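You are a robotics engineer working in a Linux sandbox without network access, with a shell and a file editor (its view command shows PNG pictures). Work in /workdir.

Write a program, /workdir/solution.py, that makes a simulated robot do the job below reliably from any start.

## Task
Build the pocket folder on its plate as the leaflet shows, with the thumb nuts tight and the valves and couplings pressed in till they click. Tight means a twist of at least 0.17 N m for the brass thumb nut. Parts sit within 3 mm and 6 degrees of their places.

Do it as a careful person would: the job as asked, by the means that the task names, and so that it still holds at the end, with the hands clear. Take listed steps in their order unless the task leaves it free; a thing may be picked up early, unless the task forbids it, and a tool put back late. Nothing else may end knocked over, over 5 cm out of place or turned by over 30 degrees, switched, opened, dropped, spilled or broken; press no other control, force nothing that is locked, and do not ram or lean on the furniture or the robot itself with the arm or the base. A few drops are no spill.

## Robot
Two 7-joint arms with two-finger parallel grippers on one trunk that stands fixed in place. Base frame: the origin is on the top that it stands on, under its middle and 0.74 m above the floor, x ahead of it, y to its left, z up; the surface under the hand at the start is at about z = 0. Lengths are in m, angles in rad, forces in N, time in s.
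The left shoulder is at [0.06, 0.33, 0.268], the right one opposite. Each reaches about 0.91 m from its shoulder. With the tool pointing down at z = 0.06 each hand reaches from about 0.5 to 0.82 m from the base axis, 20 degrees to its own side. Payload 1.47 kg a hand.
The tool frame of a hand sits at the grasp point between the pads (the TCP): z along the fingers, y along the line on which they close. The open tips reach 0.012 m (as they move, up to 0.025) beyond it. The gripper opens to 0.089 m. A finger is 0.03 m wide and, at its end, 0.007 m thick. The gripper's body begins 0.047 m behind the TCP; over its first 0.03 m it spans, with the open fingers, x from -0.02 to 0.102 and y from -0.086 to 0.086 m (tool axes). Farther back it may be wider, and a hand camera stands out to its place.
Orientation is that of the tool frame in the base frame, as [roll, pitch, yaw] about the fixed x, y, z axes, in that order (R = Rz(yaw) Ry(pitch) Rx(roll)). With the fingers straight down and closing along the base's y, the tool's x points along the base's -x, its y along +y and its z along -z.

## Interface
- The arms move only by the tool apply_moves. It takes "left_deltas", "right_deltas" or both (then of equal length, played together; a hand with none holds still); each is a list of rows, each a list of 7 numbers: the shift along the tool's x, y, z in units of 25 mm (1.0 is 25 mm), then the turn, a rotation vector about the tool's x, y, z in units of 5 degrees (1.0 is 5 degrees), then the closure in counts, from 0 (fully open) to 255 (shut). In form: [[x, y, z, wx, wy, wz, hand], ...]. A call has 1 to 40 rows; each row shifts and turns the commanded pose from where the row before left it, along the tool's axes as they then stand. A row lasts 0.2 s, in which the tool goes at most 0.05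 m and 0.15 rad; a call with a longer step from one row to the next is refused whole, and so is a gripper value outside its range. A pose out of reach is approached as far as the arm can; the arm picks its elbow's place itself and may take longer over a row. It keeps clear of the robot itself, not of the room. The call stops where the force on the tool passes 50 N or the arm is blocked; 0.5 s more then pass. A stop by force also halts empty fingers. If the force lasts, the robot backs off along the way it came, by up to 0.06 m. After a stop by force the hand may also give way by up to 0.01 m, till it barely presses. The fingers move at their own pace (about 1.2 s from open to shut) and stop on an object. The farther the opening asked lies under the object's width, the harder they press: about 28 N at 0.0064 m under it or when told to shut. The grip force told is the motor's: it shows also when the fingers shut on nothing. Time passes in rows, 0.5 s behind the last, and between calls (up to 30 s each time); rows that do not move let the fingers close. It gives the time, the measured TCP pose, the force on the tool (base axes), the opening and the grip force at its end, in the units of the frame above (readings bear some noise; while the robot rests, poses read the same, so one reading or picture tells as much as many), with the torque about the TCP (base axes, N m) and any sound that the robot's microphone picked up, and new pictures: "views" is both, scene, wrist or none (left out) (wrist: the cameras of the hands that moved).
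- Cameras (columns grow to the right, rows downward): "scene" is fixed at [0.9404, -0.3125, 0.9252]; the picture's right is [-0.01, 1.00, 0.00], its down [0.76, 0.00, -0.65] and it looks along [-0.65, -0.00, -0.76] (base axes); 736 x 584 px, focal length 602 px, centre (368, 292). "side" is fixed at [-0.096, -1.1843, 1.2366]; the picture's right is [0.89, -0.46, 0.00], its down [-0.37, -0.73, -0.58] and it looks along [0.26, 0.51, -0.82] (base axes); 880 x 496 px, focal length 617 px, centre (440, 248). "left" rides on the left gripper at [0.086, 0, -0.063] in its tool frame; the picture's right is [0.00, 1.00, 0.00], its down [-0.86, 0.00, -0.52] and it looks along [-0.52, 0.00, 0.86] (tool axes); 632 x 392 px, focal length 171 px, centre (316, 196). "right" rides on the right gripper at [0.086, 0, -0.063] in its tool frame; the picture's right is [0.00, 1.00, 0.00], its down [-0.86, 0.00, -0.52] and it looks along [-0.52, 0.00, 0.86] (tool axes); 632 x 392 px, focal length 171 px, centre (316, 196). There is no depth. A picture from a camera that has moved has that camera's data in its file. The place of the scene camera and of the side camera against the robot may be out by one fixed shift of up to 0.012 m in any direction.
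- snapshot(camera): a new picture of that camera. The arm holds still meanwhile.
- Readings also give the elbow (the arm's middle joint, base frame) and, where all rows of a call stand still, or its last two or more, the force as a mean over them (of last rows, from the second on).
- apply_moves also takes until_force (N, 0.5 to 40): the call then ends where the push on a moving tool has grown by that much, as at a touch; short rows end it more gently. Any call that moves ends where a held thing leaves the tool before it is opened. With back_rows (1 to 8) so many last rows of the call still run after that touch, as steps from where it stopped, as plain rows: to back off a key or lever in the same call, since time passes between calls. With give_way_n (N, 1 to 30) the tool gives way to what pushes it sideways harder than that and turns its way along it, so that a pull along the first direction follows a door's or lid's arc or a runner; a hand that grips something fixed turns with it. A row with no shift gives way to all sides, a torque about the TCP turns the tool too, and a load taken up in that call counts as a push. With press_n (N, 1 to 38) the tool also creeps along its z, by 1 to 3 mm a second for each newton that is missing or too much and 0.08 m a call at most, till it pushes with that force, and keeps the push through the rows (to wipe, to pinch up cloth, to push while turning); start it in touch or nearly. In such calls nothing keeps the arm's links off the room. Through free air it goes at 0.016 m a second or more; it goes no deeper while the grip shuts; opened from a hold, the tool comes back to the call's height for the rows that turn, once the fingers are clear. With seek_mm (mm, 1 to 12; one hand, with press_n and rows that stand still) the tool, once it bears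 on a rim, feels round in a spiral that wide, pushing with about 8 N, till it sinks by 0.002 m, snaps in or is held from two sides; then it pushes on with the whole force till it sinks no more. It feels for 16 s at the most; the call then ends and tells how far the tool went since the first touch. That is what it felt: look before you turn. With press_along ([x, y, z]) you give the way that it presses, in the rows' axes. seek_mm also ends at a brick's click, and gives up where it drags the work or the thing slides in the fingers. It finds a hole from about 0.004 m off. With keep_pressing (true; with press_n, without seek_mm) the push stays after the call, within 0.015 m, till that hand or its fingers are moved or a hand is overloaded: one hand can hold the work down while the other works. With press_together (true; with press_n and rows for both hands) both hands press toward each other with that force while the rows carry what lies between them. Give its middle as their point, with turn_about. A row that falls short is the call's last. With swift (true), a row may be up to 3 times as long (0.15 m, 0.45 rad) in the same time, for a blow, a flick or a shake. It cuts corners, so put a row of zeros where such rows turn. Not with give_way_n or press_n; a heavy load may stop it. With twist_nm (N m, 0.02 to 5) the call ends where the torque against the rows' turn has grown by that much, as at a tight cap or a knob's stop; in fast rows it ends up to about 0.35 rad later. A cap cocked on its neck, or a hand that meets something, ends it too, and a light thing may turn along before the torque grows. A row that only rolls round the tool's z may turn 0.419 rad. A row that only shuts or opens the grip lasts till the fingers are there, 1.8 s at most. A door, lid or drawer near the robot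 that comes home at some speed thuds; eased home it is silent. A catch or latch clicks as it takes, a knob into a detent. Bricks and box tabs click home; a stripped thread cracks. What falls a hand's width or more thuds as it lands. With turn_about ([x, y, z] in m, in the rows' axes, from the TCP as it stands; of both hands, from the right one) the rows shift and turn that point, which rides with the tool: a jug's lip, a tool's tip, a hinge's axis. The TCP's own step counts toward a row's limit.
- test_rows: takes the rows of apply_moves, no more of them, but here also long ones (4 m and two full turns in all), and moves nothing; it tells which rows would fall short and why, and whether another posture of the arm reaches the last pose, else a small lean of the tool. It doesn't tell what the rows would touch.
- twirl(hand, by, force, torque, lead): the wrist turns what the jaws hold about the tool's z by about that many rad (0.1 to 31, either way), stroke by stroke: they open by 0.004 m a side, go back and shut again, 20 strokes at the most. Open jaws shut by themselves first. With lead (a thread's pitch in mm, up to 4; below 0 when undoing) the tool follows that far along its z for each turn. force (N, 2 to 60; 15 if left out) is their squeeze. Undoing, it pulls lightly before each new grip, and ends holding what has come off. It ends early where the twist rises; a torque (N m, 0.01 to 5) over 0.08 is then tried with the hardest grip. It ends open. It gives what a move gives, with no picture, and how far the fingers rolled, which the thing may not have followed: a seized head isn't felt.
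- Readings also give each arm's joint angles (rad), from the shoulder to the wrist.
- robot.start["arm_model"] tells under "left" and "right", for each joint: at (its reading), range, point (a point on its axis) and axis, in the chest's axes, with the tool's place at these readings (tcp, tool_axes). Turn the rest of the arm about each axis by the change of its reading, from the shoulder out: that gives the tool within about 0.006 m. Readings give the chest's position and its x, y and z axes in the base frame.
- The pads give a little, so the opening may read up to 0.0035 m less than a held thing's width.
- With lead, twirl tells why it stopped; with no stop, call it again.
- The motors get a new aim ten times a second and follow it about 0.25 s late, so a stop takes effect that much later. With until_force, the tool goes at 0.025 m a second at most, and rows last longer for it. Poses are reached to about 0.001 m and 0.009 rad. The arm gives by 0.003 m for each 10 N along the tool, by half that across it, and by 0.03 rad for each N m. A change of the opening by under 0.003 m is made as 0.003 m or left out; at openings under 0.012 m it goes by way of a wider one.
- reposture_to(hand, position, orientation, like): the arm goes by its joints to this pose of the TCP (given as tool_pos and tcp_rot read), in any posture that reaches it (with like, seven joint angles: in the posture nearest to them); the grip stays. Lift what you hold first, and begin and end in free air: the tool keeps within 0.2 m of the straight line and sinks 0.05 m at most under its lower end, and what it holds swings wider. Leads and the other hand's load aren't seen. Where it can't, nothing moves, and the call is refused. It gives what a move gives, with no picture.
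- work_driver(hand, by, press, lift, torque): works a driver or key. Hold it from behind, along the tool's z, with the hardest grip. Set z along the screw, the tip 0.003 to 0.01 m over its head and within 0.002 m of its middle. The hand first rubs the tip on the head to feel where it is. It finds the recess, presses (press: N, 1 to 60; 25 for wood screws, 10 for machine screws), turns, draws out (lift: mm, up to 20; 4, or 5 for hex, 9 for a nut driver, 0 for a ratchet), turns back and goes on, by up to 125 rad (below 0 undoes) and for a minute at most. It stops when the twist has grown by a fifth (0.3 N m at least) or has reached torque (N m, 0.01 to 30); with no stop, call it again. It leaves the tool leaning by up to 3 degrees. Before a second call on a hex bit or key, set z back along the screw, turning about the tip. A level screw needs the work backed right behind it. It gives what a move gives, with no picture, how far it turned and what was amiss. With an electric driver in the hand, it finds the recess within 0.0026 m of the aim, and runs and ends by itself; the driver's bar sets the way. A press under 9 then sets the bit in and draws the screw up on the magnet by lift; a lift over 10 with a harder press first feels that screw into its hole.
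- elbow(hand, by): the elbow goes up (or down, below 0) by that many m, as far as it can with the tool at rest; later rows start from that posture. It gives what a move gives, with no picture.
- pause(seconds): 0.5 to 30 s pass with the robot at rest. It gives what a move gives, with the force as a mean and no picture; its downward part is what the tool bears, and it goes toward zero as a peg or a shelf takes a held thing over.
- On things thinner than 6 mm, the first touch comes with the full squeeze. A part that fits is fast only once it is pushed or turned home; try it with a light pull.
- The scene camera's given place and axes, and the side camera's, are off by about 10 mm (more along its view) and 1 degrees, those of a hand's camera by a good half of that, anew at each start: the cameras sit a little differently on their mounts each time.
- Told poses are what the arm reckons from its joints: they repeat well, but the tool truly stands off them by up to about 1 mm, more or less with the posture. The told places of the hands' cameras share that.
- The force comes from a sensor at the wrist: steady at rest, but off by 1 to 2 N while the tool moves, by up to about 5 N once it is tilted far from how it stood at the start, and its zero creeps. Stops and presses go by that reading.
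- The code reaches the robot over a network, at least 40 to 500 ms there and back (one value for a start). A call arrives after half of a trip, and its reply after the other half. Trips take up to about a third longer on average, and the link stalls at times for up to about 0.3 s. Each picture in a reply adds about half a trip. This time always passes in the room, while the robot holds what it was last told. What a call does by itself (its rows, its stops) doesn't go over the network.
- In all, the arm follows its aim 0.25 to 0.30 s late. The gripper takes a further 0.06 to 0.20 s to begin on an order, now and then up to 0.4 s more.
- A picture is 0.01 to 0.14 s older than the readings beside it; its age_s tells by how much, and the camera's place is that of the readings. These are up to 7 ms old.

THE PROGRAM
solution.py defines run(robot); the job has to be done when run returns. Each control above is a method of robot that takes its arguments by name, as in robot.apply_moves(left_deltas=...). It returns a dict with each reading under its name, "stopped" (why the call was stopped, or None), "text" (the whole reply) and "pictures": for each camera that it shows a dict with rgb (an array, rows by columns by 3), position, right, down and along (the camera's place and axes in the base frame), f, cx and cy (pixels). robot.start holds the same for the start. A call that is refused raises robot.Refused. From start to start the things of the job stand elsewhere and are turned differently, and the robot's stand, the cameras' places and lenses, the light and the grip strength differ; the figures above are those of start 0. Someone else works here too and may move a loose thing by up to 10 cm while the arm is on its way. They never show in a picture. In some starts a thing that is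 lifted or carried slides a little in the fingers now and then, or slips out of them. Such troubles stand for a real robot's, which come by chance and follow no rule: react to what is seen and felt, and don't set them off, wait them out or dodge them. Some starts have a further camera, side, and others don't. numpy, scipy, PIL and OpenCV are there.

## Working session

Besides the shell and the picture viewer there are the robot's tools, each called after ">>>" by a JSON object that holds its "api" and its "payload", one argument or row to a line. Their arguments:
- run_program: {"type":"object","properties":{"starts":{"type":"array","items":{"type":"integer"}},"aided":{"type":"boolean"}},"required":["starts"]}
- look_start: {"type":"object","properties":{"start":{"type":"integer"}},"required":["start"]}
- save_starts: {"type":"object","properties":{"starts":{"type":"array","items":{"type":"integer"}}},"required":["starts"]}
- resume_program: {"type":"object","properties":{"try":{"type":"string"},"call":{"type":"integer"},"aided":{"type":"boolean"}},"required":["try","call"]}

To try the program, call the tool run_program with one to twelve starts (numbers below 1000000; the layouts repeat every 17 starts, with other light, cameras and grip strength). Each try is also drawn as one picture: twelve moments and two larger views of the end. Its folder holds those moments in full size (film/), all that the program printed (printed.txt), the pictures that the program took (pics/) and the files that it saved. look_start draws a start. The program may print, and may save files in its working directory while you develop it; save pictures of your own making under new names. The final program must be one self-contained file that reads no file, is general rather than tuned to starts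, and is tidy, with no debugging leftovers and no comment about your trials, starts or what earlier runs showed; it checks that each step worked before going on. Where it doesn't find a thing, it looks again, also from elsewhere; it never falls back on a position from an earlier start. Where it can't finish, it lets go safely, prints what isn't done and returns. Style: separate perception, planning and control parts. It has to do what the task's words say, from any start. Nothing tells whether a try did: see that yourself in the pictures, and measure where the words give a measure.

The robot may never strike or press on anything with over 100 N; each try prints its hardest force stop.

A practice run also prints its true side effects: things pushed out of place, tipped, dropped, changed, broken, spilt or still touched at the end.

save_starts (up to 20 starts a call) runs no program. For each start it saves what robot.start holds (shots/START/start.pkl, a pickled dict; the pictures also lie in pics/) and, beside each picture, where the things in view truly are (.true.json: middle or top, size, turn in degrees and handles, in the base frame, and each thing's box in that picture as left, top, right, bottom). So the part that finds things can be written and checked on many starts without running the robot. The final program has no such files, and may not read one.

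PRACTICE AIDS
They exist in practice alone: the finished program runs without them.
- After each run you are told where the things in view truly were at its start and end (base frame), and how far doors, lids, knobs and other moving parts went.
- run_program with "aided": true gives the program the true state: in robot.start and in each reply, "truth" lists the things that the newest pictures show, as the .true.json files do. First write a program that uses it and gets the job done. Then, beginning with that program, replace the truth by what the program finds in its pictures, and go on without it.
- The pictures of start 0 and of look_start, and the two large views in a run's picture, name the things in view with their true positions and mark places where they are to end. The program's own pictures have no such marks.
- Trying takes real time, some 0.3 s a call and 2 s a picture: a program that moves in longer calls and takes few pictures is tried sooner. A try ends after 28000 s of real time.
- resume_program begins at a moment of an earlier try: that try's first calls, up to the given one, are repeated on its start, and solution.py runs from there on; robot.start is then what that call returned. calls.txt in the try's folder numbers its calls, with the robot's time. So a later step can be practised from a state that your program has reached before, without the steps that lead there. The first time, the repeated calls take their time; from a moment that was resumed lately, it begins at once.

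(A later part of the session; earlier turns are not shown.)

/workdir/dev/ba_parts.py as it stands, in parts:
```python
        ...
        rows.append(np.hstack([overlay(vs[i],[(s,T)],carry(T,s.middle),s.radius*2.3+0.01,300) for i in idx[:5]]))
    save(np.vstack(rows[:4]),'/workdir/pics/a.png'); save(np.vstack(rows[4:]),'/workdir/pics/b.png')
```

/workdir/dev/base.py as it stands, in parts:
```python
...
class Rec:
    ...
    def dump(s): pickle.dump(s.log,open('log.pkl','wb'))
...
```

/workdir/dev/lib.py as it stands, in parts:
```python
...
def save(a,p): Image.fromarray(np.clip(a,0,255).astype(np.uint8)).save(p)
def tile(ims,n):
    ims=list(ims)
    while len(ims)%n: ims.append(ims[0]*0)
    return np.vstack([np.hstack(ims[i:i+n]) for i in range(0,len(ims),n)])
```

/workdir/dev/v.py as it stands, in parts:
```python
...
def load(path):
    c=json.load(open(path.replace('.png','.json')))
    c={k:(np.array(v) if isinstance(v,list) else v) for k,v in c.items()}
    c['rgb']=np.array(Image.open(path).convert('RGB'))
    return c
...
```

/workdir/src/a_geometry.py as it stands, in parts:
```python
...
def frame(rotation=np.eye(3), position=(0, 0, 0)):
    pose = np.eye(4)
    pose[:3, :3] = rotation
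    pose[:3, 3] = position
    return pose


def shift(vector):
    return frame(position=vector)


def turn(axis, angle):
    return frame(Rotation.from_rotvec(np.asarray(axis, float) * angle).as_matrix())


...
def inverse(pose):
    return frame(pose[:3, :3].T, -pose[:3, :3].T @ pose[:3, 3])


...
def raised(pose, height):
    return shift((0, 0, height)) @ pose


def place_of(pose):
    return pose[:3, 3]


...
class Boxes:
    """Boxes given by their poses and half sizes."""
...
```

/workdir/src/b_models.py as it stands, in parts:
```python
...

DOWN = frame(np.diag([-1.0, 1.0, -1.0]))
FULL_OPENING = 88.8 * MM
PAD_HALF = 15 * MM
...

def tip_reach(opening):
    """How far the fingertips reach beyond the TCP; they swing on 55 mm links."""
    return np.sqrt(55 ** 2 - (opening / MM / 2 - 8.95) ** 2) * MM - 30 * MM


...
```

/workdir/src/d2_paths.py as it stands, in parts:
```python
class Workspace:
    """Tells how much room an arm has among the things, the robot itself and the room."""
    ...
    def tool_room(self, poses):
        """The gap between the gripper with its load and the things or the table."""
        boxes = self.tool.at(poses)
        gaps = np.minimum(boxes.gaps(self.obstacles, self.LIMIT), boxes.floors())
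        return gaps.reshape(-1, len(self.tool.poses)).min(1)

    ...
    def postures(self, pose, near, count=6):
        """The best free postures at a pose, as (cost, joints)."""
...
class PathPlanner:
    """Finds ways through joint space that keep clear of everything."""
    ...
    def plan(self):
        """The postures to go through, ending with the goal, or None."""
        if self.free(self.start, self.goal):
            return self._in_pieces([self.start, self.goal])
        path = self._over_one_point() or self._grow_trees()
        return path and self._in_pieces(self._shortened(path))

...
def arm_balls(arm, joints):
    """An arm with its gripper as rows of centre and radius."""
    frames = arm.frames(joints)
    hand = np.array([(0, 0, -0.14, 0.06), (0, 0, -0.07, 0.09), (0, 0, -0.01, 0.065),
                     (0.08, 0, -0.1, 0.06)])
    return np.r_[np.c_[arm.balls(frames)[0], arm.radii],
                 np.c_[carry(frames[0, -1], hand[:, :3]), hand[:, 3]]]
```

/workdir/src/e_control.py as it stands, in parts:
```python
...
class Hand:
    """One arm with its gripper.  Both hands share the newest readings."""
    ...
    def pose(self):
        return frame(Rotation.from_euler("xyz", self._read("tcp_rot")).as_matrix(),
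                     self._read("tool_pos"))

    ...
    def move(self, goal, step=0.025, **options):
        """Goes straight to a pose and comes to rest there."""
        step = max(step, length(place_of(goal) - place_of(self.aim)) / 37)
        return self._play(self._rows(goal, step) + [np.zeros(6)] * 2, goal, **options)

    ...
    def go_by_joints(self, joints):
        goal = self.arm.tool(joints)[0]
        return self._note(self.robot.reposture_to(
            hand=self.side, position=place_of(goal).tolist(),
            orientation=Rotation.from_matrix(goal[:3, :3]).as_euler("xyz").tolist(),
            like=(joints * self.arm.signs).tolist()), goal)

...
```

```bash
cd /workdir; cat src/d1_robot.py src/d2_paths.py src/e_control.py
```

```text
# =============================================================================
# Planning
# =============================================================================

JOINT_LOW = np.array([-3.054, -2.025, -3.054, -0.052, -3.054, -1.658, -3.054])
JOINT_HIGH = np.array([3.054, 2.059, 3.054, 3.159, 3.054, 3.107, 3.054])
UPPER_ARM = np.array([0.0525, 0, 0.293])
FOREARM = np.array([-0.0775, 0, 0.3425])
WRIST_TO_TCP = np.array([-0.076, 0, 0.247])
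FLANGE = turn(Z, np.pi)

# Balls (x, y, z, radius in mm) that cover the right arm's links, from the foot to the wrist.
LINK_BALLS = [
    [(0, 0, z, 47) for z in (-250, -220, -190, -160, -130)],
    [(0, 0, -110, 47), (0, -20, -60, 47), (0, -20, 0, 47)],
    [(0, 30, 0, 47), (0, 65, 30, 45), (0, 70, 90, 45), (0, 45, 120, 45), (0, 0, 120, 47),
     (0, 0, 170, 45)],
    [(-52, 0, -80, 44), (-40, 10, -40, 44), (0, 25, 0, 44)],
    [(0, -20, 0, 43), (0, -65, 0, 40), (-40, -65, 40, 40), (-77, -60, 80, 40), (-77, 0, 90, 42),
     (-77, 0, 150, 40)],
    [(0, 0, -170, 40), (0, -20, -120, 37), (0, -55, -70, 30), (0, -62, 0, 36)],
    [(0, 20, 0, 40), (-40, 0, 0, 42), (-76, 0, 0, 40), (-76, 0, 50, 40)],
]
BALL_LINK = np.concatenate([[link] * len(balls) for link, balls in enumerate(LINK_BALLS)])
BALL_PAIRS = np.nonzero(BALL_LINK[:, None] >= BALL_LINK + 3 + (BALL_LINK[:, None] < 5))
MAST_BALLS = MM * np.array(
    [(0, 0, z, 48) for z in (10, 35, 60)] + [(x, 0, 105, 32) for x in range(-90, 60, 28)]
    + [(-8 - 152 * s, 0, 120 + 630 * s, 24) for s in np.linspace(0, 1, 24)] + [(-120, 0, 820, 80)])


def turns(axis, angles):
    """A stack of poses, each turned about the y or z axis."""
    a, b = (0, 1) if axis is Z else (2, 0)
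    poses = np.zeros(np.shape(angles) + (4, 4)) + np.eye(4)
    poses[..., a, a] = poses[..., b, b] = np.cos(angles)
    poses[..., b, a] = np.sin(angles)
    poses[..., a, b] = -poses[..., b, a]
    return poses


class Linkage:
    """Forward and inverse kinematics of one arm.  Joints count as on the right arm."""

    def __init__(self, side, start):
        mirror = -1 if side == "left" else 1
        self.signs = np.array([mirror, 1, mirror, 1, mirror, 1, mirror])
        self.shoulder = np.add(start["chest position"], start["arm_model"][side]["point"][1])
        balls = np.concatenate(LINK_BALLS) * MM
        self.centres, self.radii = balls[:, :3] * (1, mirror, 1), balls[:, 3]

    def frames(self, joints):
        """The poses of the foot, the six links and the tool, for rows of joint angles."""
        q = np.atleast_2d(joints).T
        steps = [turns(Z, q[0]), turns(Y, q[1]), turns(Z, q[2]) @ shift(UPPER_ARM),
                 turns(Y, q[3]), shift(FOREARM) @ turns(Z, q[4]), turns(Y, q[5]),
                 shift(WRIST_TO_TCP) @ turns(Z, q[6]) @ FLANGE]
        poses = [np.tile(shift(self.shoulder), (q.shape[1], 1, 1))]
        for step in steps:
            poses.append(poses[-1] @ step)
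        return np.stack(poses, 1)

    def tool(self, joints):
        return self.frames(joints)[:, -1]

    def balls(self, frames):
        links = frames[:, BALL_LINK]
        return np.einsum("nbij,bj->nbi", links[..., :3, :3], self.centres) + links[..., :3, 3]

    def solve(self, pose, rolls=np.linspace(-2.85, 2.85, 58), spare=0.1):
        """All postures that reach the pose with the last joint at one of the given angles."""
        sixth = pose @ FLANGE @ turns(Z, -rolls) @ shift(-WRIST_TO_TCP)
        span = np.einsum("nji,nj->ni", sixth[:, :3, :3], sixth[:, :3, 3] - self.shoulder)
        upper, fore = length(UPPER_ARM), length(FOREARM)
        straight = np.arccos(UPPER_ARM @ FOREARM / (upper * fore))
        found = []
        with np.errstate(invalid="ignore"):
            q4 = straight + np.arccos((length(span) ** 2 - upper ** 2 - fore ** 2)
                                      / (2 * upper * fore))
            local = turns(Y, -q4)[:, :3, :3] @ UPPER_ARM + FOREARM
            spread = np.arccos(local[:, 2] / np.hypot(span[:, 0], span[:, 2]))
            for branch in (spread, -spread):
                q6 = wrap(np.arctan2(-span[:, 0], span[:, 2]) + branch)
                fifth = np.einsum("nij,nj->ni", turns(Y, q6)[:, :3, :3], span)
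                q5 = wrap(np.arctan2(0, local[:, 0]) - np.arctan2(fifth[:, 1], fifth[:, 0]))
                third = sixth @ turns(Y, -q6) @ turns(Z, -q5) @ turns(Y, -q4)
                for sign in (1, -1):
                    found.append(np.c_[np.arctan2(sign * third[:, 1, 2], sign * third[:, 0, 2]),
                                       sign * np.arccos(third[:, 2, 2]),
                                       np.arctan2(sign * third[:, 2, 1], -sign * third[:, 2, 0]),
                                       q4, q5, q6, rolls])
            found = np.vstack(found)
            within = ((found > JOINT_LOW + spare) & (found < JOINT_HIGH - spare)).all(1)
            return found[within & (found[:, 3] > straight + 0.35)]

    def follow(self, joints, pose):
        """The posture at a nearby pose that lies nearest to the given one, or None."""
        found = self.solve(pose, joints[6] + np.linspace(-0.5, 0.5, 21), spare=0.05)
        if len(found):
            nearest = found[length(found - joints).argmin()]
            if np.abs(nearest - joints).max() < 0.8:
                return nearest
        return None


class Workspace:
    """Tells how much room an arm has among the things, the robot itself and the room."""

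    LIMIT = 0.03
    SELF_MARGIN = 0.012
    LINK_MARGIN = 0.02
    BOUNDS = np.array([(-0.5, -1.1, 0.0), (0.92, 1.1, 1.0)])

    def __init__(self, arm, other_balls, obstacles, opening, load=None):
        self.arm, self.obstacles = arm, obstacles
        self.balls = np.vstack([MAST_BALLS, other_balls])
        self.tool = Boxes.joined([gripper(opening).boxes] + ([load] if load else []))

    def tool_room(self, poses):
        """The gap between the gripper with its load and the things or the table."""
        boxes = self.tool.at(poses)
        gaps = np.minimum(boxes.gaps(self.obstacles, self.LIMIT), boxes.floors())
        return gaps.reshape(-1, len(self.tool.poses)).min(1)

    def arm_room(self, joints):
        """What is left of the margins round the links, and between the robot's own parts."""
        frames = self.arm.frames(joints)
        centres, radii = self.arm.balls(frames), self.arm.radii
        a, b = BALL_PAIRS
        own = (length(centres[:, a] - centres[:, b]) - radii[a] - radii[b]).min(1)
        outer, outer_radii = centres[:, BALL_LINK > 1], radii[BALL_LINK > 1]
        others = (length(outer[:, :, None] - self.balls[:, :3]) - self.balls[:, 3]).min(2)
        near = np.concatenate([centres[:, BALL_LINK < 5],
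                               np.zeros((len(frames), 1, 1)) + self.balls[:, :3]], 1)
        local = (near - frames[:, -1, None, :3, 3]) @ frames[:, -1, :3, :3]
        tool = self.tool.distances(local.reshape(-1, 3)).min(0).reshape(len(frames), -1)
        tool -= np.r_[radii[BALL_LINK < 5], self.balls[:, 3]]
        things = np.minimum(outer - self.BOUNDS[0], self.BOUNDS[1] - outer).min(2)
        tall = self.obstacles[self.obstacles.halves.max(1) > 0.02]
        things = np.minimum(things, tall.distances(outer.reshape(-1, 3))
                            .min(0, initial=1).reshape(things.shape))
        robot = np.min([own, (others - outer_radii).min(1), tool.min(1)], 0)
        return np.minimum(robot - self.SELF_MARGIN,
                          (things - outer_radii).min(1) - self.LINK_MARGIN)

    def postures(self, pose, near, count=6):
        """The best free postures at a pose, as (cost, joints)."""
        joints = self.arm.solve(pose)
        costs = strain(joints) + 0.15 * length((joints - near) * JOINT_WEIGHTS)
        order = np.argsort(costs)
        found = []
        for start in range(0, len(order), 24):
            batch = order[start:start + 24]
            rooms = self.arm_room(joints[batch])
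            found += [(costs[i] + 40 * max(0, 0.025 - room), i)
                      for i, room in zip(batch, rooms) if room > 0]
            if len(found) >= count:
                break
        return [(cost, joints[i]) for cost, i in sorted(found)[:count]]


JOINT_WEIGHTS = np.array([1, 1, 0.8, 0.8, 0.6, 0.6, 0.3])


def strain(joints):
    """How awkward postures are: near the joints' ends, with a low elbow or a twisted wrist."""
    spare = np.minimum(joints - JOINT_LOW, JOINT_HIGH - joints)
    return (3 * np.maximum(0.45 - spare, 0).sum(-1) + 0.25 * np.abs(joints[..., 4])
            + 0.1 * np.abs(joints[..., 2]) + 2 * np.maximum(np.abs(joints[..., 1]) - 0.9, 0)
            + 2 * np.maximum(0.35 - np.abs(np.sin(joints[..., 5])), 0))


class PathPlanner:
    """Finds ways through joint space that keep clear of everything."""

    TOOL_MARGIN = 0.015

    def __init__(self, space, start, goal):
        self.space, self.start, self.goal = space, start, goal
        ends = np.array([start, goal])
        self.arm_margin = min(0.01, space.arm_room(ends).min() - 0.002)
        self.tool_margin = min(self.TOOL_MARGIN,
                               space.tool_room(space.arm.tool(ends)).min() - 0.002)

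    def free(self, a, b):
        steps = int(length((b - a) * JOINT_WEIGHTS) / 0.04) + 2
        line = np.linspace(a, b, steps)
        for part in (line[::6], line):
            if (self.space.arm_room(part).min() < self.arm_margin
                    or self.space.tool_room(self.space.arm.tool(part)).min() < self.tool_margin):
                return False
        return True

    def plan(self):
        """The postures to go through, ending with the goal, or None."""
        if self.free(self.start, self.goal):
            return self._in_pieces([self.start, self.goal])
        path = self._over_one_point() or self._grow_trees()
        return path and self._in_pieces(self._shortened(path))

    def _over_one_point(self):
        random = np.random.default_rng(0)
        scales = np.repeat([0.12, 0.25, 0.5, 0.9], 25)[:, None]
        shares = random.uniform(0.15, 0.85, (len(scales), 1))
        points = (self.start + shares * (self.goal - self.start)
                  + random.normal(size=(len(scales), 7)) * scales)
        for point in np.clip(points, JOINT_LOW + 0.15, JOINT_HIGH - 0.15):
            if self.free(point, point) and self.free(self.start, point) \
                    and self.free(point, self.goal):
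                return [self.start, point, self.goal]
        return None

    def _grow_trees(self):
        random = np.random.default_rng(0)
        trees = [[[self.start]], [[self.goal]]]
        for attempt in range(600):
            target = random.uniform(JOINT_LOW + 0.15, JOINT_HIGH - 0.15)
            growing, waiting = trees[attempt % 2], trees[1 - attempt % 2]
            branch = min(growing, key=lambda way: length((way[-1] - target) * JOINT_WEIGHTS))
            point = branch[-1] + unit(target - branch[-1]) * 0.9
            if self.free(branch[-1], point):
                growing.append(branch + [point])
                other = min(waiting, key=lambda way: length((way[-1] - point) * JOINT_WEIGHTS))
                if self.free(point, other[-1]):
                    path = growing[-1] + other[::-1]
                    return path[::-1] if attempt % 2 else path
        return None

    def _shortened(self, path):
        kept, index = [path[0]], 0
        while index < len(path) - 1:
            index = next(k for k in range(len(path) - 1, index, -1)
                         if k == index + 1 or self.free(path[index], path[k]))
            kept.append(path[index])
        return kept

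    def _in_pieces(self, path):
        """Cuts a path into pieces in which the tool goes nearly straight and doesn't sink."""
        pieces = []
        for a, b in zip(path, path[1:]):
            places = self.space.arm.tool(np.linspace(a, b, 12))[:, :3, 3]
            along = unit(places[-1] - places[0])
            aside = length(np.cross(places - places[0], along)).max()
            overshoot = length(places - (places[0] + places[-1]) / 2).max() \
                - length(places[-1] - places[0]) / 2
            sink = min(places[0, 2], places[-1, 2]) - places[:, 2].min()
            if max(aside, overshoot) > 0.13 or sink > 0.03:
                pieces += self._in_pieces([a, (a + b) / 2, b])
            else:
                pieces.append(b)
        return pieces


def arm_balls(arm, joints):
    """An arm with its gripper as rows of centre and radius."""
    frames = arm.frames(joints)
    hand = np.array([(0, 0, -0.14, 0.06), (0, 0, -0.07, 0.09), (0, 0, -0.01, 0.065),
                     (0.08, 0, -0.1, 0.06)])
    return np.r_[np.c_[arm.balls(frames)[0], arm.radii],
                 np.c_[carry(frames[0, -1], hand[:, :3]), hand[:, 3]]]


# =============================================================================
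# Control
# =============================================================================

class Setback(Exception):
    """A step didn't work; the message tells how."""


class Hand:
    """One arm with its gripper.  Both hands share the newest readings."""

    ROW_SHIFT, ROW_TURN = 0.025, 5 * DEG

    def __init__(self, robot, side, readings):
        self.robot, self.side, self.readings = robot, side, readings
        self.arm = Linkage(side, robot.start)
        self.aim = self.pose
        self.asked = self.opening

    def _read(self, name):
        return np.array(self.readings[f"{self.side}_{name}"])

    @property
    def pose(self):
        return frame(Rotation.from_euler("xyz", self._read("tcp_rot")).as_matrix(),
                     self._read("tool_pos"))

    @property
    def joints(self):
        return self._read("joint angles") * self.arm.signs

    @property
    def opening(self):
        return float(self._read("grip_width"))

    @property
    def force(self):
        return self._read("contact_force")

    def _note(self, reply, aim=None):
        """Keeps the readings, and the commanded pose as far as it is known."""
        self.readings.update(reply)
        self.aim = self.pose
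        if aim is not None and not reply["stopped"]:
            off = untwist(inverse(aim) @ self.pose)
            if length(off[:3]) < 1.5 * MM and length(off[3:]) < 0.8 * DEG:
                self.aim = aim
        return reply

    def _rows(self, goal, step):
        away = place_of(goal) - place_of(self.aim)
        turning = untwist(inverse(self.aim) @ goal)[3:]
        count = int(np.ceil(max(length(away) / step, length(turning) / 0.1, 1e-9)))
        rows, pose = [], self.aim
        for _ in range(count):
            six = np.r_[away @ pose[:3, :3], turning] / count
            rows.append(np.r_[six[:3] / self.ROW_SHIFT, six[3:] / self.ROW_TURN])
            pose = pose @ twist(six)
        return rows

    def _play(self, rows, aim, **options):
        closure = np.clip(255 * (1 - self.asked / FULL_OPENING), 0, 255)
        rows = [np.r_[row, closure].tolist() for row in rows]
        return self._note(self.robot.apply_moves(**{f"{self.side}_deltas": rows}, **options), aim)

    def move(self, goal, step=0.025, **options):
        """Goes straight to a pose and comes to rest there."""
        step = max(step, length(place_of(goal) - place_of(self.aim)) / 37)
        return self._play(self._rows(goal, step) + [np.zeros(6)] * 2, goal, **options)

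    def set_opening(self, opening):
        self.asked = opening
        return self._play([np.zeros(6)], self.aim)

    def go_by_joints(self, joints):
        goal = self.arm.tool(joints)[0]
        return self._note(self.robot.reposture_to(
            hand=self.side, position=place_of(goal).tolist(),
            orientation=Rotation.from_matrix(goal[:3, :3]).as_euler("xyz").tolist(),
            like=(joints * self.arm.signs).tolist()), goal)

    def picture(self):
        return self.robot.snapshot(camera=self.side)["pictures"][self.side]
```

```bash
cd /workdir; sed -n 80,200p runs/012_start3/printed.txt; cat dev/core.py dev/ex.py dev/lib.py dev/show.py; cat solution.py
```

```text
right [-0.037  -0.0903  0.15  ] n 7 dq 0.91 dt 2.9 err 0.041 room 0.016 plan 0.42 [ 1.79 -0.62 -0.82  1.8   0.39  0.79  0.04] None
REFUSED [-0.037  -0.0903  0.15  ] [ 2.2522 -0.964  -1.7367  1.0773  0.8578  0.4536  0.445 ] room 0.1811817013235038 it found no way there; nothing moved
none [ 0.093  -0.0038] 0.0930755575547666
import pickle,sys
exec(open('/workdir/src/a_geometry.py').read())
from PIL import Image
np.set_printoptions(precision=4,suppress=True,linewidth=200)
def save(a,p): Image.fromarray(np.clip(a,0,255).astype(np.uint8)).save(p)
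class V:
    def __init__(s,pic):
        s.rgb=pic['rgb']; s.im=pic['rgb'].astype(np.float32)
        u,_,vt=np.linalg.svd(np.column_stack([pic['right'],pic['down'],pic['along']]))
        s.told=frame(u@vt,pic['position']); s.pose=s.told.copy(); s.f=pic['f']; s.c=np.array([pic['cx'],pic['cy']])
        g=s.im.mean(2); dark=(g<0.22*np.percentile(g,85)).astype(np.uint8); lab,n=ndimage.label(dark); ids=np.unique(lab[330:]); m=np.isin(lab,ids[ids>0]); m[345:]=True
        s.block=ndimage.binary_dilation(m,iterations=5)
    def project(s,P,pose=None):
        L=carry(inverse(s.pose if pose is None else pose),P); return s.c+s.f*L[...,:2]/L[...,2:]
    def sample(s,uv):
        return cv2.remap(s.im,(uv-0.5).astype(np.float32),None,cv2.INTER_CUBIC,borderMode=cv2.BORDER_REPLICATE)
def hits(v,shape,T,reach,minc=6):
    idx,w=shape.edges_from(carry(inverse(T),place_of(v.pose)))
    P=carry(T,shape.points[idx]); ok=carry(inverse(v.pose),P)[:,2]>0.02; idx,w,P=idx[ok],w[ok],P[ok]
    uv=v.project(P); t=v.project(P+1e-4*shape.tangents[idx]@T[:3,:3].T)-uv
    px=length(t)/1e-4*shape.spacing*MM; t=unit(t); n=t[:,::-1]*[1,-1]
    H,W=v.block.shape; ok=(uv[:,0]>3)&(uv[:,1]>3)&(uv[:,0]<W-3)&(uv[:,1]<H-3); ok[ok]=~v.block[uv[ok,1].astype(int),uv[ok,0].astype(int)]
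    idx,w,uv,t,n,px=[a[ok] for a in (idx,w,uv,t,n,px)]
    if not len(idx): return idx,w,uv,n
    s=np.arange(-reach-2,reach+2.01,0.25)
    prof=sum(v.sample(uv[:,None]+s[None,:,None]*n[:,None]+k*t[:,None]) for k in (-0.7,0,0.7))/3
    prof=ndimage.gaussian_filter1d(prof,1.5,axis=1)
    g=length(prof[:,10:-6]-prof[:,6:-10])/1.7; gr=prof.mean(2); r=gr[:,8:-8]-np.maximum(gr[:,:-16],gr[:,16:])*0-0.5*(gr[:,:-16]+gr[:,16:]); g=np.where(shape.painted[idx][:,None],r,g); s=s[8:-8]
    pk=(g[:,1:-1]>=g[:,:-2])&(g[:,1:-1]>g[:,2:])
    sc=np.where(pk,g[:,1:-1]*np.exp(-0.5*(s[1:-1]/(0.6*reach))**2),0); k=sc.argmax(1)+1; i=np.arange(len(k))
    a,b,c=g[i,k-1],g[i,k],g[i,k+1]; off=s[k]+0.25*0.5*(a-c)/np.minimum(a-2*b+c,-1e-6)
    ok=(sc.max(1)>0)&(b>minc)
    w=w*np.minimum(px,2)/2*np.minimum(b/20,1)
    return idx[ok],w[ok],(uv+off[:,None]*n)[ok],n[ok]
def overlay(v,items,C,size,n=400):
    a=unit(np.array(C)-place_of(v.pose)); up=Z if abs(a[2])<0.97 else v.pose[:3,1]; r=unit(np.cross(a,up)); d=np.cross(a,r)
    g=(np.arange(n)+.5)/n*size-size/2; im=np.clip(v.sample(v.project(C+g[None,:,None]*r+g[:,None,None]*d)),0,255).astype(np.uint8).copy()
    D=length(C-place_of(v.pose))
    for shape,T in items:
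        idx,w=shape.edges_from(carry(inverse(T),place_of(v.pose))); P=carry(T,shape.points[idx])-place_of(v.pose)
        for x,y in np.c_[P@r,P@d]/(P@a)[:,None]*D/size*n+n/2-.5:
            if 0<=x<n and 0<=y<n: cv2.circle(im,(int(x*16),int(y*16)),16,(255,0,255),-1,cv2.LINE_AA,4)
    return im
def gn(fun,x,prior_x,prior_s,eps,iters=3,c=0.6):
    for it in range(iters):
        r,w=fun(x); J=np.stack([(fun(x+np.eye(len(x))[k]*eps[k])[0]-r)/eps[k] for k in range(len(x))],1)
        W=w/(1+(r/c)**2)/0.5**2
        H=J.T@(J*W[:,None])+np.diag(1/prior_s**2); x=x-np.linalg.solve(H,J.T@(W*r)+(x-prior_x)/prior_s**2)
    return x,np.sqrt(np.diag(np.linalg.inv(H))),np.sqrt(np.average(np.minimum(r**2,1),weights=w))
exec(open('/workdir/src/a_geometry.py').read())
import pickle
np.set_printoptions(precision=4,suppress=True,linewidth=200)
DOWN=frame(np.diag([-1.,1.,-1.]))
def tip(w): return (12+np.sqrt(55**2-(w/MM/2-8.95)**2)-42.04)*MM
def cl(w): return float(np.clip(255*(1-w/0.0888),0,255))
LOG=[]
class H:
    def __init__(s,robot,side,last,grip=0):
        s.r=robot;s.side=side;s.last=last;s.c=grip;s.cmd=s.pose
    def get(s,k): return s.last[0][s.side+'_'+k]
    @property
    def pose(s): return frame(Rotation.from_euler('xyz',s.get('tcp_rot')).as_matrix(),s.get('tool_pos'))
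    def took(s,o,tag,cmd=None):
        s.last[0]=o
        e=None if cmd is None else untwist(inverse(cmd)@s.pose)
        s.cmd=cmd if cmd is not None and not o['stopped'] and length(e[:3])<0.002 and length(e[3:])<0.015 else s.pose
        extra=[l for l in o['text'].split('\n') if not l.startswith(('left_','right_','chest','clock','stopped')) and 'joints allow' not in l]
        print('%6.1f'%o['clock'],s.side,tag,place_of(s.pose)*1000,'F',s.get('contact_force'),'T',s.get('torque'),'w',s.get('grip_width'),s.get('gripper_force'),'' if e is None else np.round(e*1000,1),o['stopped'],extra)
        return o
    def rows(s,goals,step=0.03,astep=0.1):
        T=s.cmd; rows=[]
        for G in goals:
            rv=untwist(inverse(T)@G)[3:]; d=place_of(G)-place_of(T)
            n=max(1,int(np.ceil(max(length(d)/step,length(rv)/astep))))
            for i in range(n):
                six=np.r_[T[:3,:3].T@d/n,rv/n]; rows.append([float(v) for v in np.r_[six[:3]/0.025,six[3:]/(5*DEG),s.c]]); T=T@twist(six)
        return rows
    def go(s,*goals,step=0.03,astep=0.1,still=2,tag='go',**kw):
        rows=s.rows(goals,step,astep)+[[0,0,0,0,0,0,s.c]]*still
        return s.took(s.r.apply_moves(**{s.side+'_deltas':rows},**kw),tag,goals[-1])
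    def hold(s,n,tag='hold',**kw):
        return s.took(s.r.apply_moves(**{s.side+'_deltas':[[0,0,0,0,0,0,s.c]]*n},**kw),tag,None if kw else s.cmd)
    def grip(s,w):
        s.c=cl(w); return s.hold(1,'grip')
    def repo(s,G,**kw):
        o=s.r.reposture_to(hand=s.side,position=[float(v) for v in place_of(G)],orientation=[float(v) for v in Rotation.from_matrix(G[:3,:3]).as_euler('xyz')],**kw)
        return s.took(o,'repo',G)
    def shot(s,tag,cam=None):
        cam=cam or s.side; o=s.r.snapshot(camera=cam)
        LOG.append(dict(tag=tag,side=cam,pose=s.pose,w=s.get('grip_width'),q=s.get('joint angles'),pic=o['pictures'][cam])); pickle.dump(LOG,open('log.pkl','wb'))
def up(T,h): return shift((0,0,h))@T
PL=planar(0.32523,0.19958,0.0003)
def pl(x,y,yaw,z=14): return PL@planar(x*MM,y*MM,yaw,z*MM)
import glob,pickle,sys,time,json,os
for _f in sorted(glob.glob('/workdir/src/*.py')): exec(compile(open(_f).read(),_f,'exec'))
from PIL import Image
np.set_printoptions(precision=4,suppress=True,linewidth=200)
def save(a,p): Image.fromarray(np.clip(a,0,255).astype(np.uint8)).save(p)
def tile(ims,n):
    ims=list(ims)
    while len(ims)%n: ims.append(ims[0]*0)
    return np.vstack([np.hstack(ims[i:i+n]) for i in range(0,len(ims),n)])
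exec(open('/workdir/dev/core.py').read())
L=pickle.load(open(sys.argv[1]+'/log.pkl','rb'))
if len(sys.argv)>2: L=L[int(sys.argv[2]):]
ims=[]
for l in L:
    v=V(l['pic']); C=carry(l["pose"],(0,0,0.035)); im=overlay(v,[],C,0.11 if l["side"] in ("left","right") else 0.3,380); cv2.putText(im,l['tag'],(5,20),0,0.7,(255,255,0),2); ims.append(im)
while len(ims)%4: ims.append(ims[0]*0)
save(np.vstack([np.hstack(ims[i:i+4]) for i in range(0,len(ims),4)]),'/workdir/pics/a.png')
exec(open('/workdir/dev/lib.py').read())
def run(robot):
    rd=dict(robot.start); H={s:Hand(robot,s,rd) for s in ('left','right')}
    none=Boxes.joined([])
    def space(h): 
        o=H['left' if h.side=='right' else 'right']; return Workspace(h.arm,arm_balls(o.arm,o.joints),none,h.opening)
    def travel(h,T,pick=0):
        t=time.time(); sp=space(h); ps=sp.postures(T,h.joints)
        if not ps: print('no posture',place_of(T)); return
        c,q=ps[min(pick,len(ps)-1)]; path=PathPlanner(sp,h.joints,q).plan(); t=time.time()-t
        if not path: print('no path'); return
        for w in path:
            q0=h.joints; c0=rd['clock']
            try: o=h.go_by_joints(w)
            except robot.Refused as e: print('REFUSED',place_of(T),w,'room',sp.arm_room(np.linspace(q0,w,20)).min(),e); return
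            print(h.side,place_of(T),'n',len(path),'dq %.2f dt %.1f err %.3f room %.3f plan %.2f'%(np.abs(w-q0).max(),rd['clock']-c0,np.abs(h.joints-w).max(),sp.arm_room(np.linspace(q0,w,20)).min(),t),np.round(w,2),o['stopped'])
        return True
    L,R=H['left'],H['right']
    for h in (L,R): h.move(raised(h.pose,0.38-h.pose[2,3]))
    travel(L,planar(0.05,0.7,90*DEG,0.38)@DOWN)
    R.set_opening(0.04)
    rng=np.random.default_rng(1)
    for k in range(26):
        if k<18: r=rng.uniform(0.085,0.2); a=rng.uniform(-2.5,2.5); p=np.array([0.06,-0.33])+r*np.array([np.cos(a),np.sin(a)])
        else: r=rng.uniform(0.08,0.15); a=rng.uniform(-2.2,1.0); p=r*np.array([np.cos(a),np.sin(a)])
        best=None
        for i in range(40):
            T=planar(*p,rng.uniform(-3.14,3.14),0.15)@DOWN@turn(Y,-rng.choice([0,15,30])*DEG)
            if space(R).postures(T,R.joints): best=T; break
        if best is None: print('none',p,r); continue
        if travel(R,best):
            g=raised(best,-0.06); q=R.arm.follow(R.joints,g)
            rows=[np.r_[r_,140].tolist() for r_ in R._rows(g,0.025)]
            print('   down',None if q is None else round(space(R).arm_room(q)[0],3),robot.test_rows(right_deltas=rows)['text'][:200].replace('\n',' '))
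            if q is not None and space(R).arm_room(q)[0]>0:
                o=R.move(g); print('   went',(place_of(R.pose)-place_of(g))*1000,'drift',np.round(R.joints-q,2),round(space(R).arm_room(R.joints)[0],3),o['stopped']); R.move(best)
```

View /workdir/start0/pics/000_scene.png

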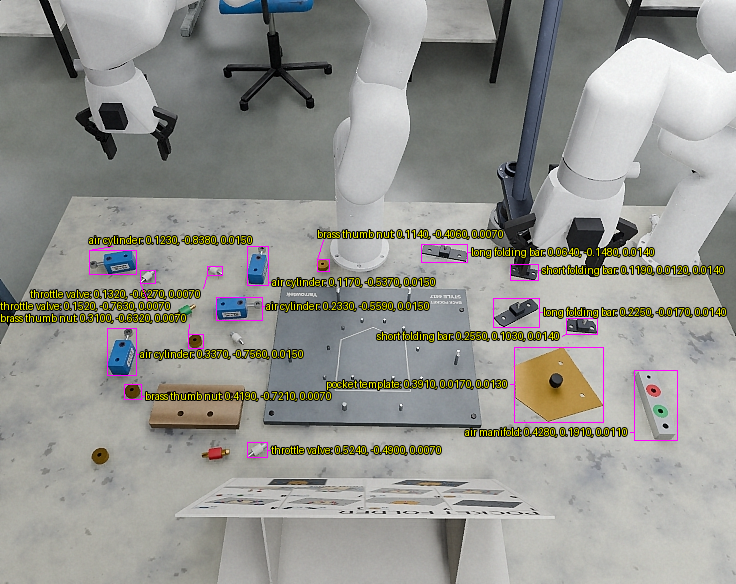

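```bash
cd /workdir; cat > dev/mont.py <<'E'
exec(open('/workdir/dev/lib.py').read())
ims=[]
for k in range(17):
    s=pickle.load(open(f'/workdir/shots/{k}/start.pkl','rb'))
    p=s['pictures']['scene']; im=cv2.resize(p['rgb'],(490,390),interpolation=cv2.INTER_AREA).copy()
    cv2.putText(im,str(k),(5,25),0,0.8,(255,255,0),2); ims.append(im)
    print(k,list(s['pictures']),np.round(p['position'],2),np.round(p['along'],2),p['rgb'].shape,round(p['f']),s['left_tool_pos'],s['right_tool_pos'])
save(tile(ims[:9],3),'/workdir/pics/a.png'); save(tile(ims[9:],3),'/workdir/pics/b.png')
E
python dev/mont.py; cat shots/0/pics/000_scene.true.json | head -c 1500
```

```text
0 ['scene', 'right', 'left', 'side'] [ 0.94 -0.31  0.93] [-0.65 -0.   -0.76] (584, 736, 3) 602 [0.3885, -0.0499, 0.3227] [0.0681, -0.7302, 0.2601]
1 ['scene', 'right', 'left', 'side'] [ 0.61 -0.83  1.04] [-0.3   0.35 -0.88] (584, 736, 3) 553 [0.4621, -0.0305, 0.265] [0.0686, -0.7303, 0.2921]
2 ['scene', 'right', 'left', 'side'] [0.86 0.36 0.97] [-0.52 -0.13 -0.84] (584, 736, 3) 611 [0.401, 0.4173, 0.3176] [0.4631, 0.0055, 0.3335]
3 ['scene', 'right', 'left', 'side'] [1.04 0.15 0.87] [-0.68  0.02 -0.73] (584, 736, 3) 588 [0.4078, 0.2185, 0.2638] [0.37, -0.1285, 0.3308]
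4 ['scene', 'right', 'left', 'side'] [1.16 0.97 1.  ] [-0.58 -0.46 -0.68] (584, 736, 3) 802 [0.3614, 0.5293, 0.3683] [0.4624, 0.007, 0.2829]
5 ['scene', 'right', 'left', 'side'] [ 1.03 -0.57  0.72] [-0.75  0.19 -0.64] (584, 736, 3) 531 [0.4624, -0.0235, 0.2612] [0.0689, -0.7302, 0.3444]
6 ['scene', 'right', 'left', 'side'] [1.   0.33 0.95] [-0.68 -0.09 -0.73] (584, 736, 3) 545 [0.3564, 0.2953, 0.3548] [0.3875, -0.0591, 0.3582]
7 ['scene', 'right', 'left', 'side'] [1.08 0.47 0.92] [-0.7  -0.16 -0.69] (584, 736, 3) 635 [0.3878, 0.2527, 0.3497] [0.4933, -0.0887, 0.3504]
8 ['scene', 'right', 'left', 'side'] [ 1.04 -0.11  0.82] [-0.65  0.21 -0.73] (584, 736, 3) 634 [0.3615, 0.1507, 0.3344] [0.3646, -0.1426, 0.3226]
9 ['scene', 'right', 'left', 'side'] [ 1.07 -0.09  0.85] [-0.69  0.14 -0.71] (584, 736, 3) 575 [0.4628, -0.0104, 0.3591] [0.4369, -0.3788, 0.2968]
10 ['scene', 'right', 'left', 'side'] [0.99 0.2  0.76] [-0.74 -0.09 -0.67] (584, 736, 3) 570 [0.3711, 0.1248, 0.3621] [0.3986, -0.2345, 0.2902]
11 ['scene', 'right', 'left', 'side'] [0.53 0.99 0.8 ] [-0.26 -0.66 -0.7 ] (584, 736, 3) 674 [0.4117, 0.2116, 0.3076] [0.3864, -0.059, 0.2634]
12 ['scene', 'right', 'left', 'side'] [1.04 0.51 0.73] [-0.75 -0.16 -0.64] (584, 736, 3) 570 [0.3344, 0.4467, 0.3654] [0.388, 0.0503, 0.3105]
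13 ['scene', 'right', 'left', 'side'] [1.12 0.93 0.94] [-0.58 -0.57 -0.58] (584, 736, 3) 802 [0.4978, -0.0083, 0.3145] [0.422, -0.487, 0.3609]
14 ['scene', 'right', 'left', 'side'] [0.86 0.38 1.01] [-0.55 -0.16 -0.82] (584, 736, 3) 612 [0.4127, 0.2099, 0.2917] [0.3564, -0.1623, 0.3215]
15 ['scene', 'right', 'left', 'side'] [ 1.12 -0.39  1.08] [-0.58  0.35 -0.74] (584, 736, 3) 802 [0.3551, 0.1664, 0.339] [0.3682, -0.1345, 0.3482]
16 ['scene', 'right', 'left', 'side'] [1.1  0.02 0.77] [-0.74  0.1  -0.67] (584, 736, 3) 584 [0.4529, 0.0954, 0.2753] [0.4475, -0.3043, 0.2582]
{"time_s": 0.0, "things": [{"name": "pocket template", "centre": [0.391, 0.017, 0.013], "size": [0.132, 0.138, 0.025], "yaw": 21.0, "tilt": 0, "foot_top_z": [0.0, 0.025], "box": [514, 347, 603, 422]}, {"name": "long folding bar", "centre": [0.064, -0.148, 0.014], "size": [0.096, 0.028, 0.027], "yaw": -103.0, "tilt": 0, "foot_top_z": [0.0, 0.027], "box": [421, 244, 467, 262]}, {"name": "air cylinder", "centre": [0.233, -0.559, 0.015], "size": [0.03, 0.087, 0.03], "yaw": -174.0, "tilt": 0, "foot_top_z": [0.0, 0.03], "box": [216, 297, 262, 320]}, {"name": "short folding bar", "centre": [0.255, 0.103, 0.014], "size": [0.056, 0.028, 0.027], "yaw": -95.0, "tilt": 0, "foot_top_z": [0.0, 0.027], "box": [566, 318, 597, 334]}, {"name": "air cylinder", "centre": [0.117, -0.537, 0.015], "size": [0.03, 0.087, 0.03], "yaw": -94.0, "tilt": 0, "foot_top_z": [0.0, 0.03], "box": [247, 246, 268, 285]}, {"name": "short folding bar", "centre": [0.119, 0.012, 0.014], "size": [0.056, 0.028, 0.027], "yaw": 76.0, "tilt": 0, "foot_top_z": [0.0, 0.027], "box": [510, 264, 538, 280]}, {"name": "air cylinder", "centre": [0.337, -0.756, 0.015], "size": [0.03, 0.087, 0.03], "yaw": -90.0, "tilt": 0, "foot_top_z": [0.0, 0.03], "box": [107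, 328, 136, 375]}, {"name": "long folding bar", "centre": [0.225, -0.017, 0.014], "size": [0.096, 0.028, 0.027], "yaw": 122.0, "tilt": 0, "foot_top_z": [0.0, 0.027], "box": [493, 298, 539, 327]}, {"name": "air cylinder", "centre": [0.123, -0.838, 0.015], "size": [0.03, 0.087,
```

View /workdir/pics/a.png

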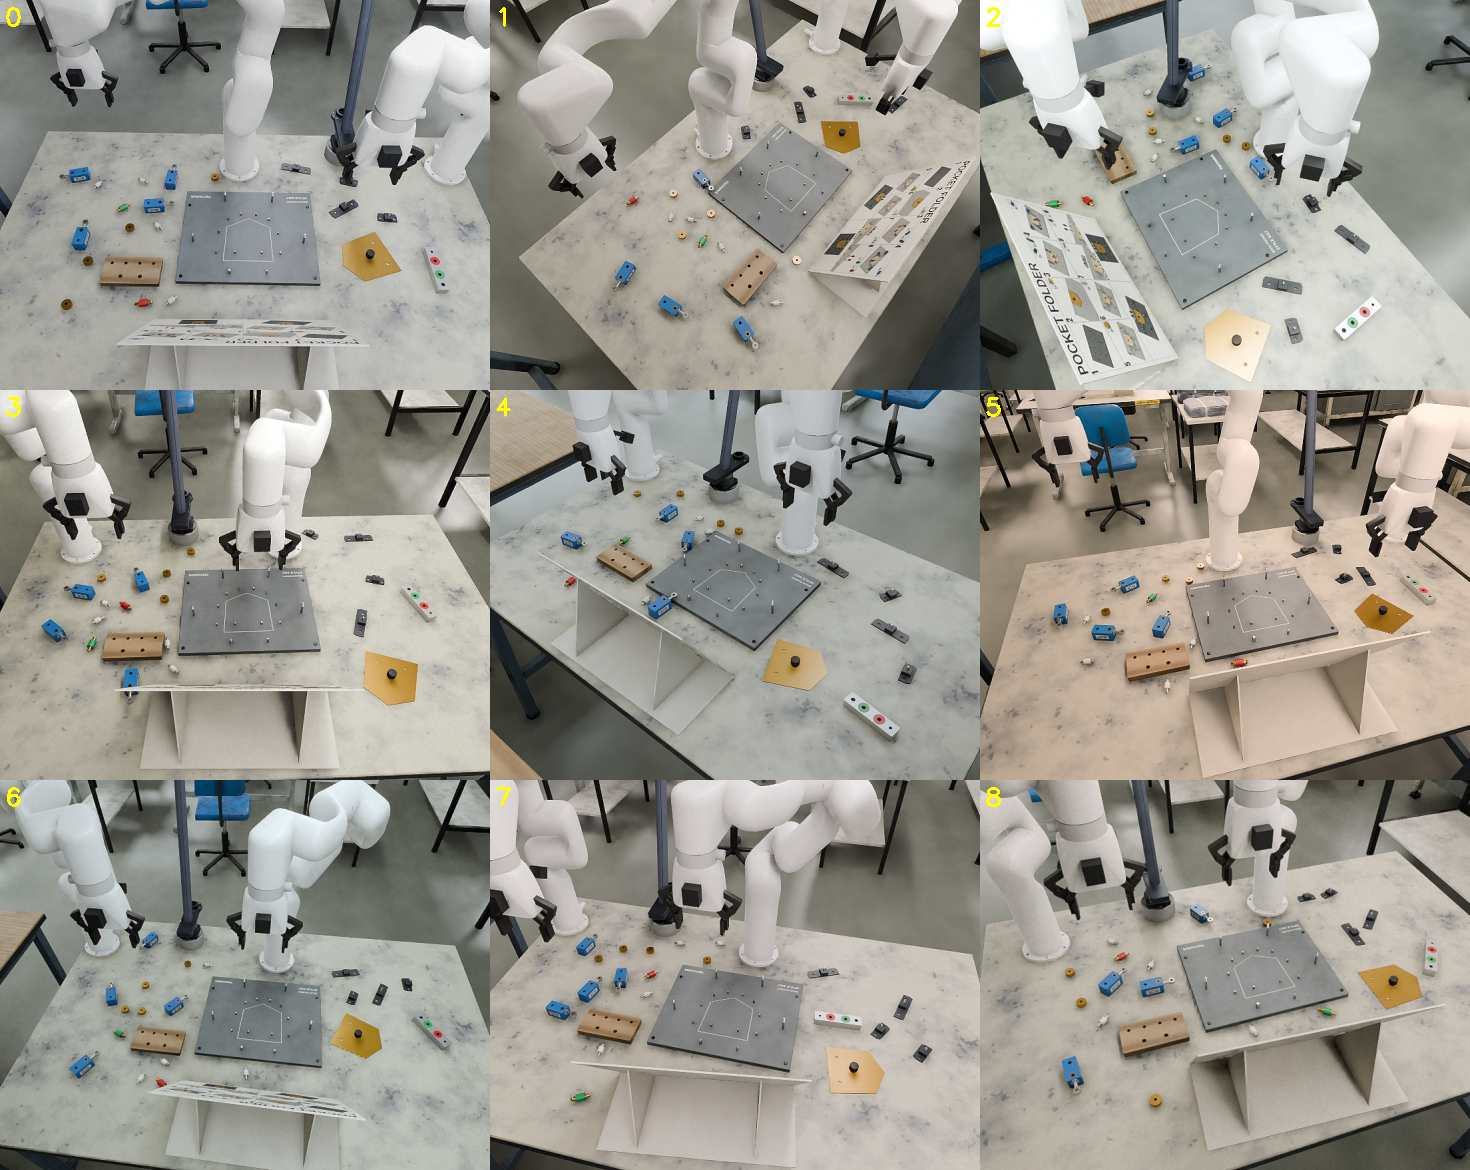

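View /workdir/pics/b.png

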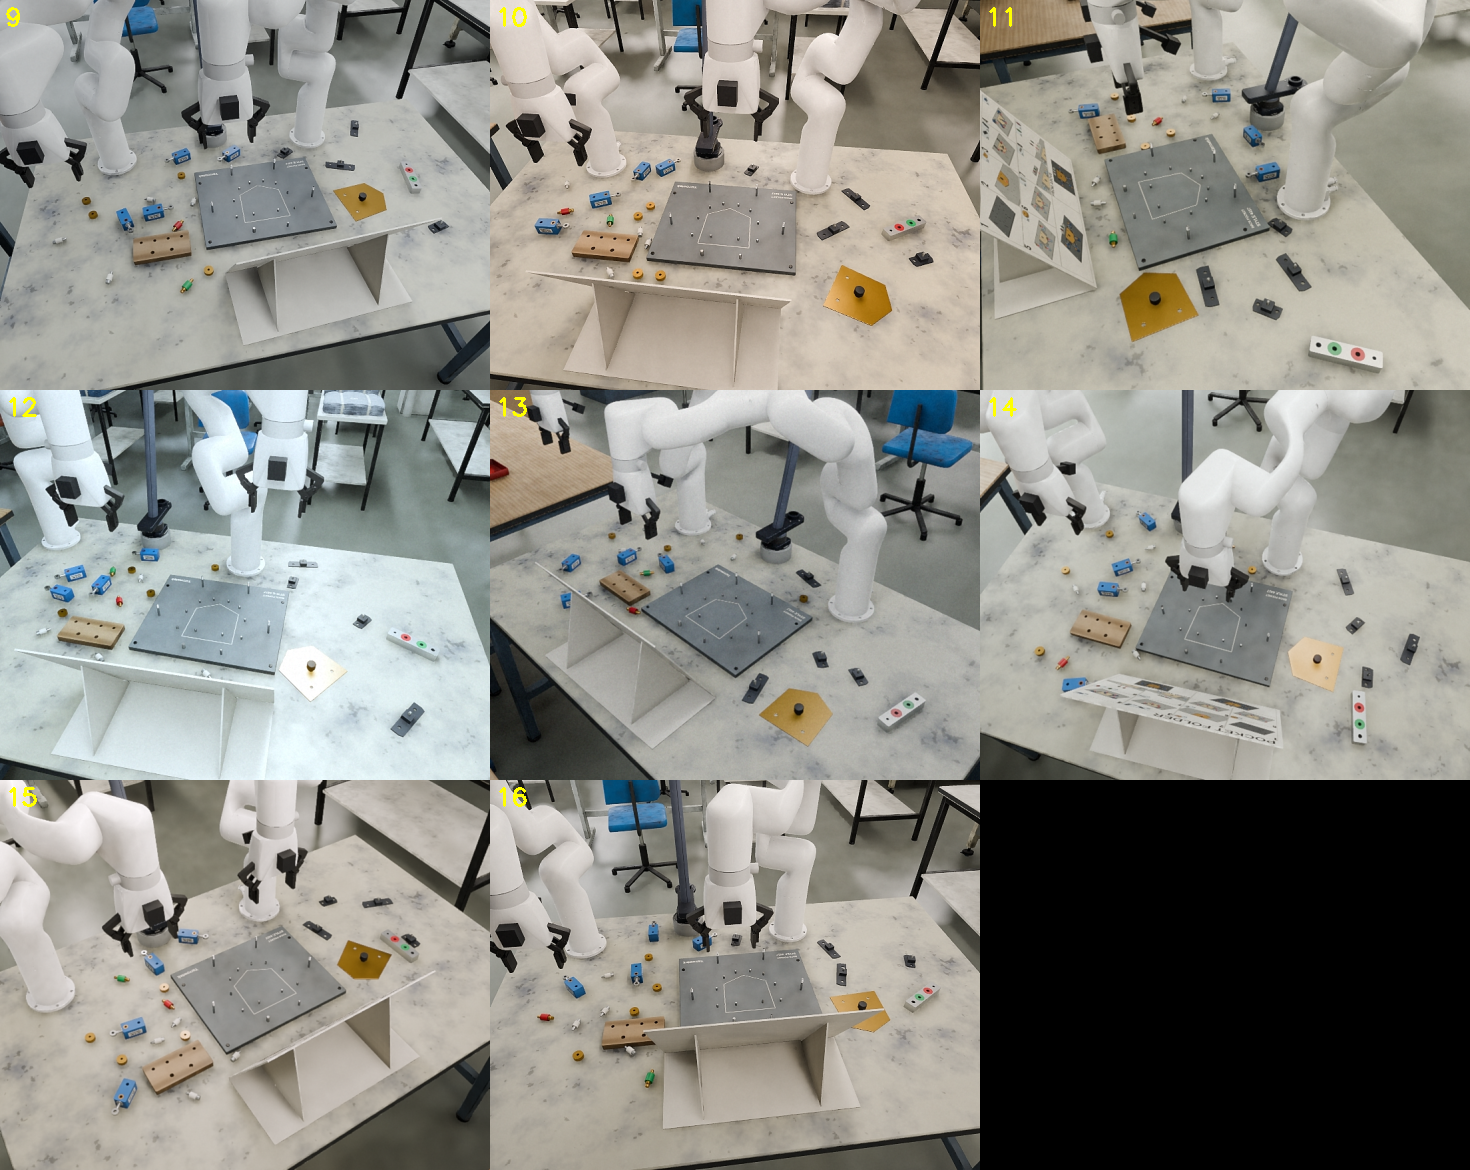

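```bash
cd /workdir; grep -h "twirl" runs/00[78]_start3/printed.txt | cut -c1-700 | head -12
python - <<'E'
import re
p='/workdir/src/b_models.py'; s=open(p).read()
s=s.replace("DOWN = frame(np.diag([-1.0, 1.0, -1.0]))\n","")
s=s.replace('''def tip_reach(opening):''','''def pointing(yaw, tilt=0.0):
    """The tool with its camera toward the yaw; with no tilt the fingers point straight down."""
    return turn(Z, yaw) @ turn(X, np.pi) @ turn(Y, tilt)


def tip_reach(opening):''')
open(p,'w').write(s)
E
cat > solution.py <<'E'
exec(open('/workdir/dev/lib.py').read())
def run(robot):
    rd=dict(robot.start); H={s:Hand(robot,s,rd) for s in ('left','right')}
    obst=Boxes(np.array([shift((0.75,0,0.135)),shift((0.3,0,0.03))]),np.array([(0.18,1,0.135),(0.8,1.2,0.03)]))
    LOG=dict(start={k:v for k,v in robot.start.items()},shots=[])
    def cam(p):
        u,_,vt=np.linalg.svd(np.column_stack([p['right'],p['down'],p['along']])); return frame(u@vt,p['position'])
    M={s:inverse(H[s].pose)@cam(robot.start['pictures'][s]) for s in H}
    def space(h): 
        o=H['left' if h.side=='right' else 'right']; return Workspace(h.arm,arm_balls(o.arm,o.joints),obst,h.opening)
    def travel(h,Ts):
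        sp=space(h); c=[]
        for extra,T in Ts:
            if sp.tool_room(T)[0]>0.02: c+=[(cost+extra,q) for cost,q in sp.postures(T,h.joints,1)]
        for cost,q in sorted(c,key=lambda a:a[0])[:4]:
            path=PathPlanner(sp,h.joints,q).plan()
            if not path: continue
            try:
                for w in path: o=h.go_by_joints(w)
            except robot.Refused as e: print('REFUSED',w,e); continue
            return True
        print('no way',h.side,place_of(Ts[0][1]))
    def shot(c,tag):
        o=robot.snapshot(camera=c)
        LOG['shots'].append(dict(tag=tag,cam=c,pic=o['pictures'][c],truth=o.get('truth'),rd={k:v for k,v in rd.items() if k.startswith(('left_','right_'))}))
    def look(h,p,d,tag,yaws=np.arange(12)*30,tilts=((31,0),(10,0.6),(50,0.6))):
        Ts=[]
        for t,e in tilts:
            for y in yaws:
                R=pointing(y*DEG,t*DEG); C=R@M[h.side]
                Ts.append((e,shift(np.r_[p,0]-d*C[:3,2]-place_of(C))@R))
        if travel(h,Ts): h.move(h.aim); shot(h.side,tag)
    def park(h):
        s=1 if h.side=='left' else -1; travel(h,[(0,shift((0.05,0.7*s,0.38))@pointing(s*90*DEG))])
    for h in H.values(): h.move(raised(h.pose,0.38-h.pose[2,3]))
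    park(H['right']); 
    for side,s in (('left',1),('right',-1)):
        h=H[side]
        look(h,(0.38,0.15*s),0.48,'high')
        for p in ((0.13,0.13),(0.45,0.1),(0.45,0.42),(0.35,0.7),(0.05,0.6)):
            look(h,(p[0],p[1]*s),0.25,'low')
        look(h,(0.3,0.2*s),0.22,'cal',yaws=[90*s,120*s]);look(h,(0.3,0.2*s),0.22,'cal',yaws=[-90*s,-120*s])
        park(h)
    shot('scene','parked')
    print(rd['clock'])
    pickle.dump(LOG,open('log.pkl','wb'))
E
```

```text
 140.7 right twirl [353.9  49.9  76.9] F [0.2, 0.3, 0.0] T [-0.05, 0.03, 0.0] w 0.0351 0.1  None ['fingers rolled: 12.008', 'strokes: 5']
 193.6 right twirl [353.8  49.7  75.4] F [0.2, 0.3, -0.2] T [-0.06, 0.02, 0.0] w 0.0351 0.0  None ['fingers rolled: 12.008', 'strokes: 5']
 248.5 right twirl [352.6  49.7  74.5] F [0.3, 0.3, 0.0] T [-0.05, 0.04, 0.0] w 0.0351 0.1  None ['fingers rolled: 12.008', 'strokes: 6']
 263.9 right twirl [354.1  49.8  74.2] F [0.3, 0.5, 0.3] T [-0.07, 0.04, 0.0] w 0.0351 0.0  the twist at the wrist rose to the torque asked for ['fingers rolled: 1.466', 'strokes: 3']
```

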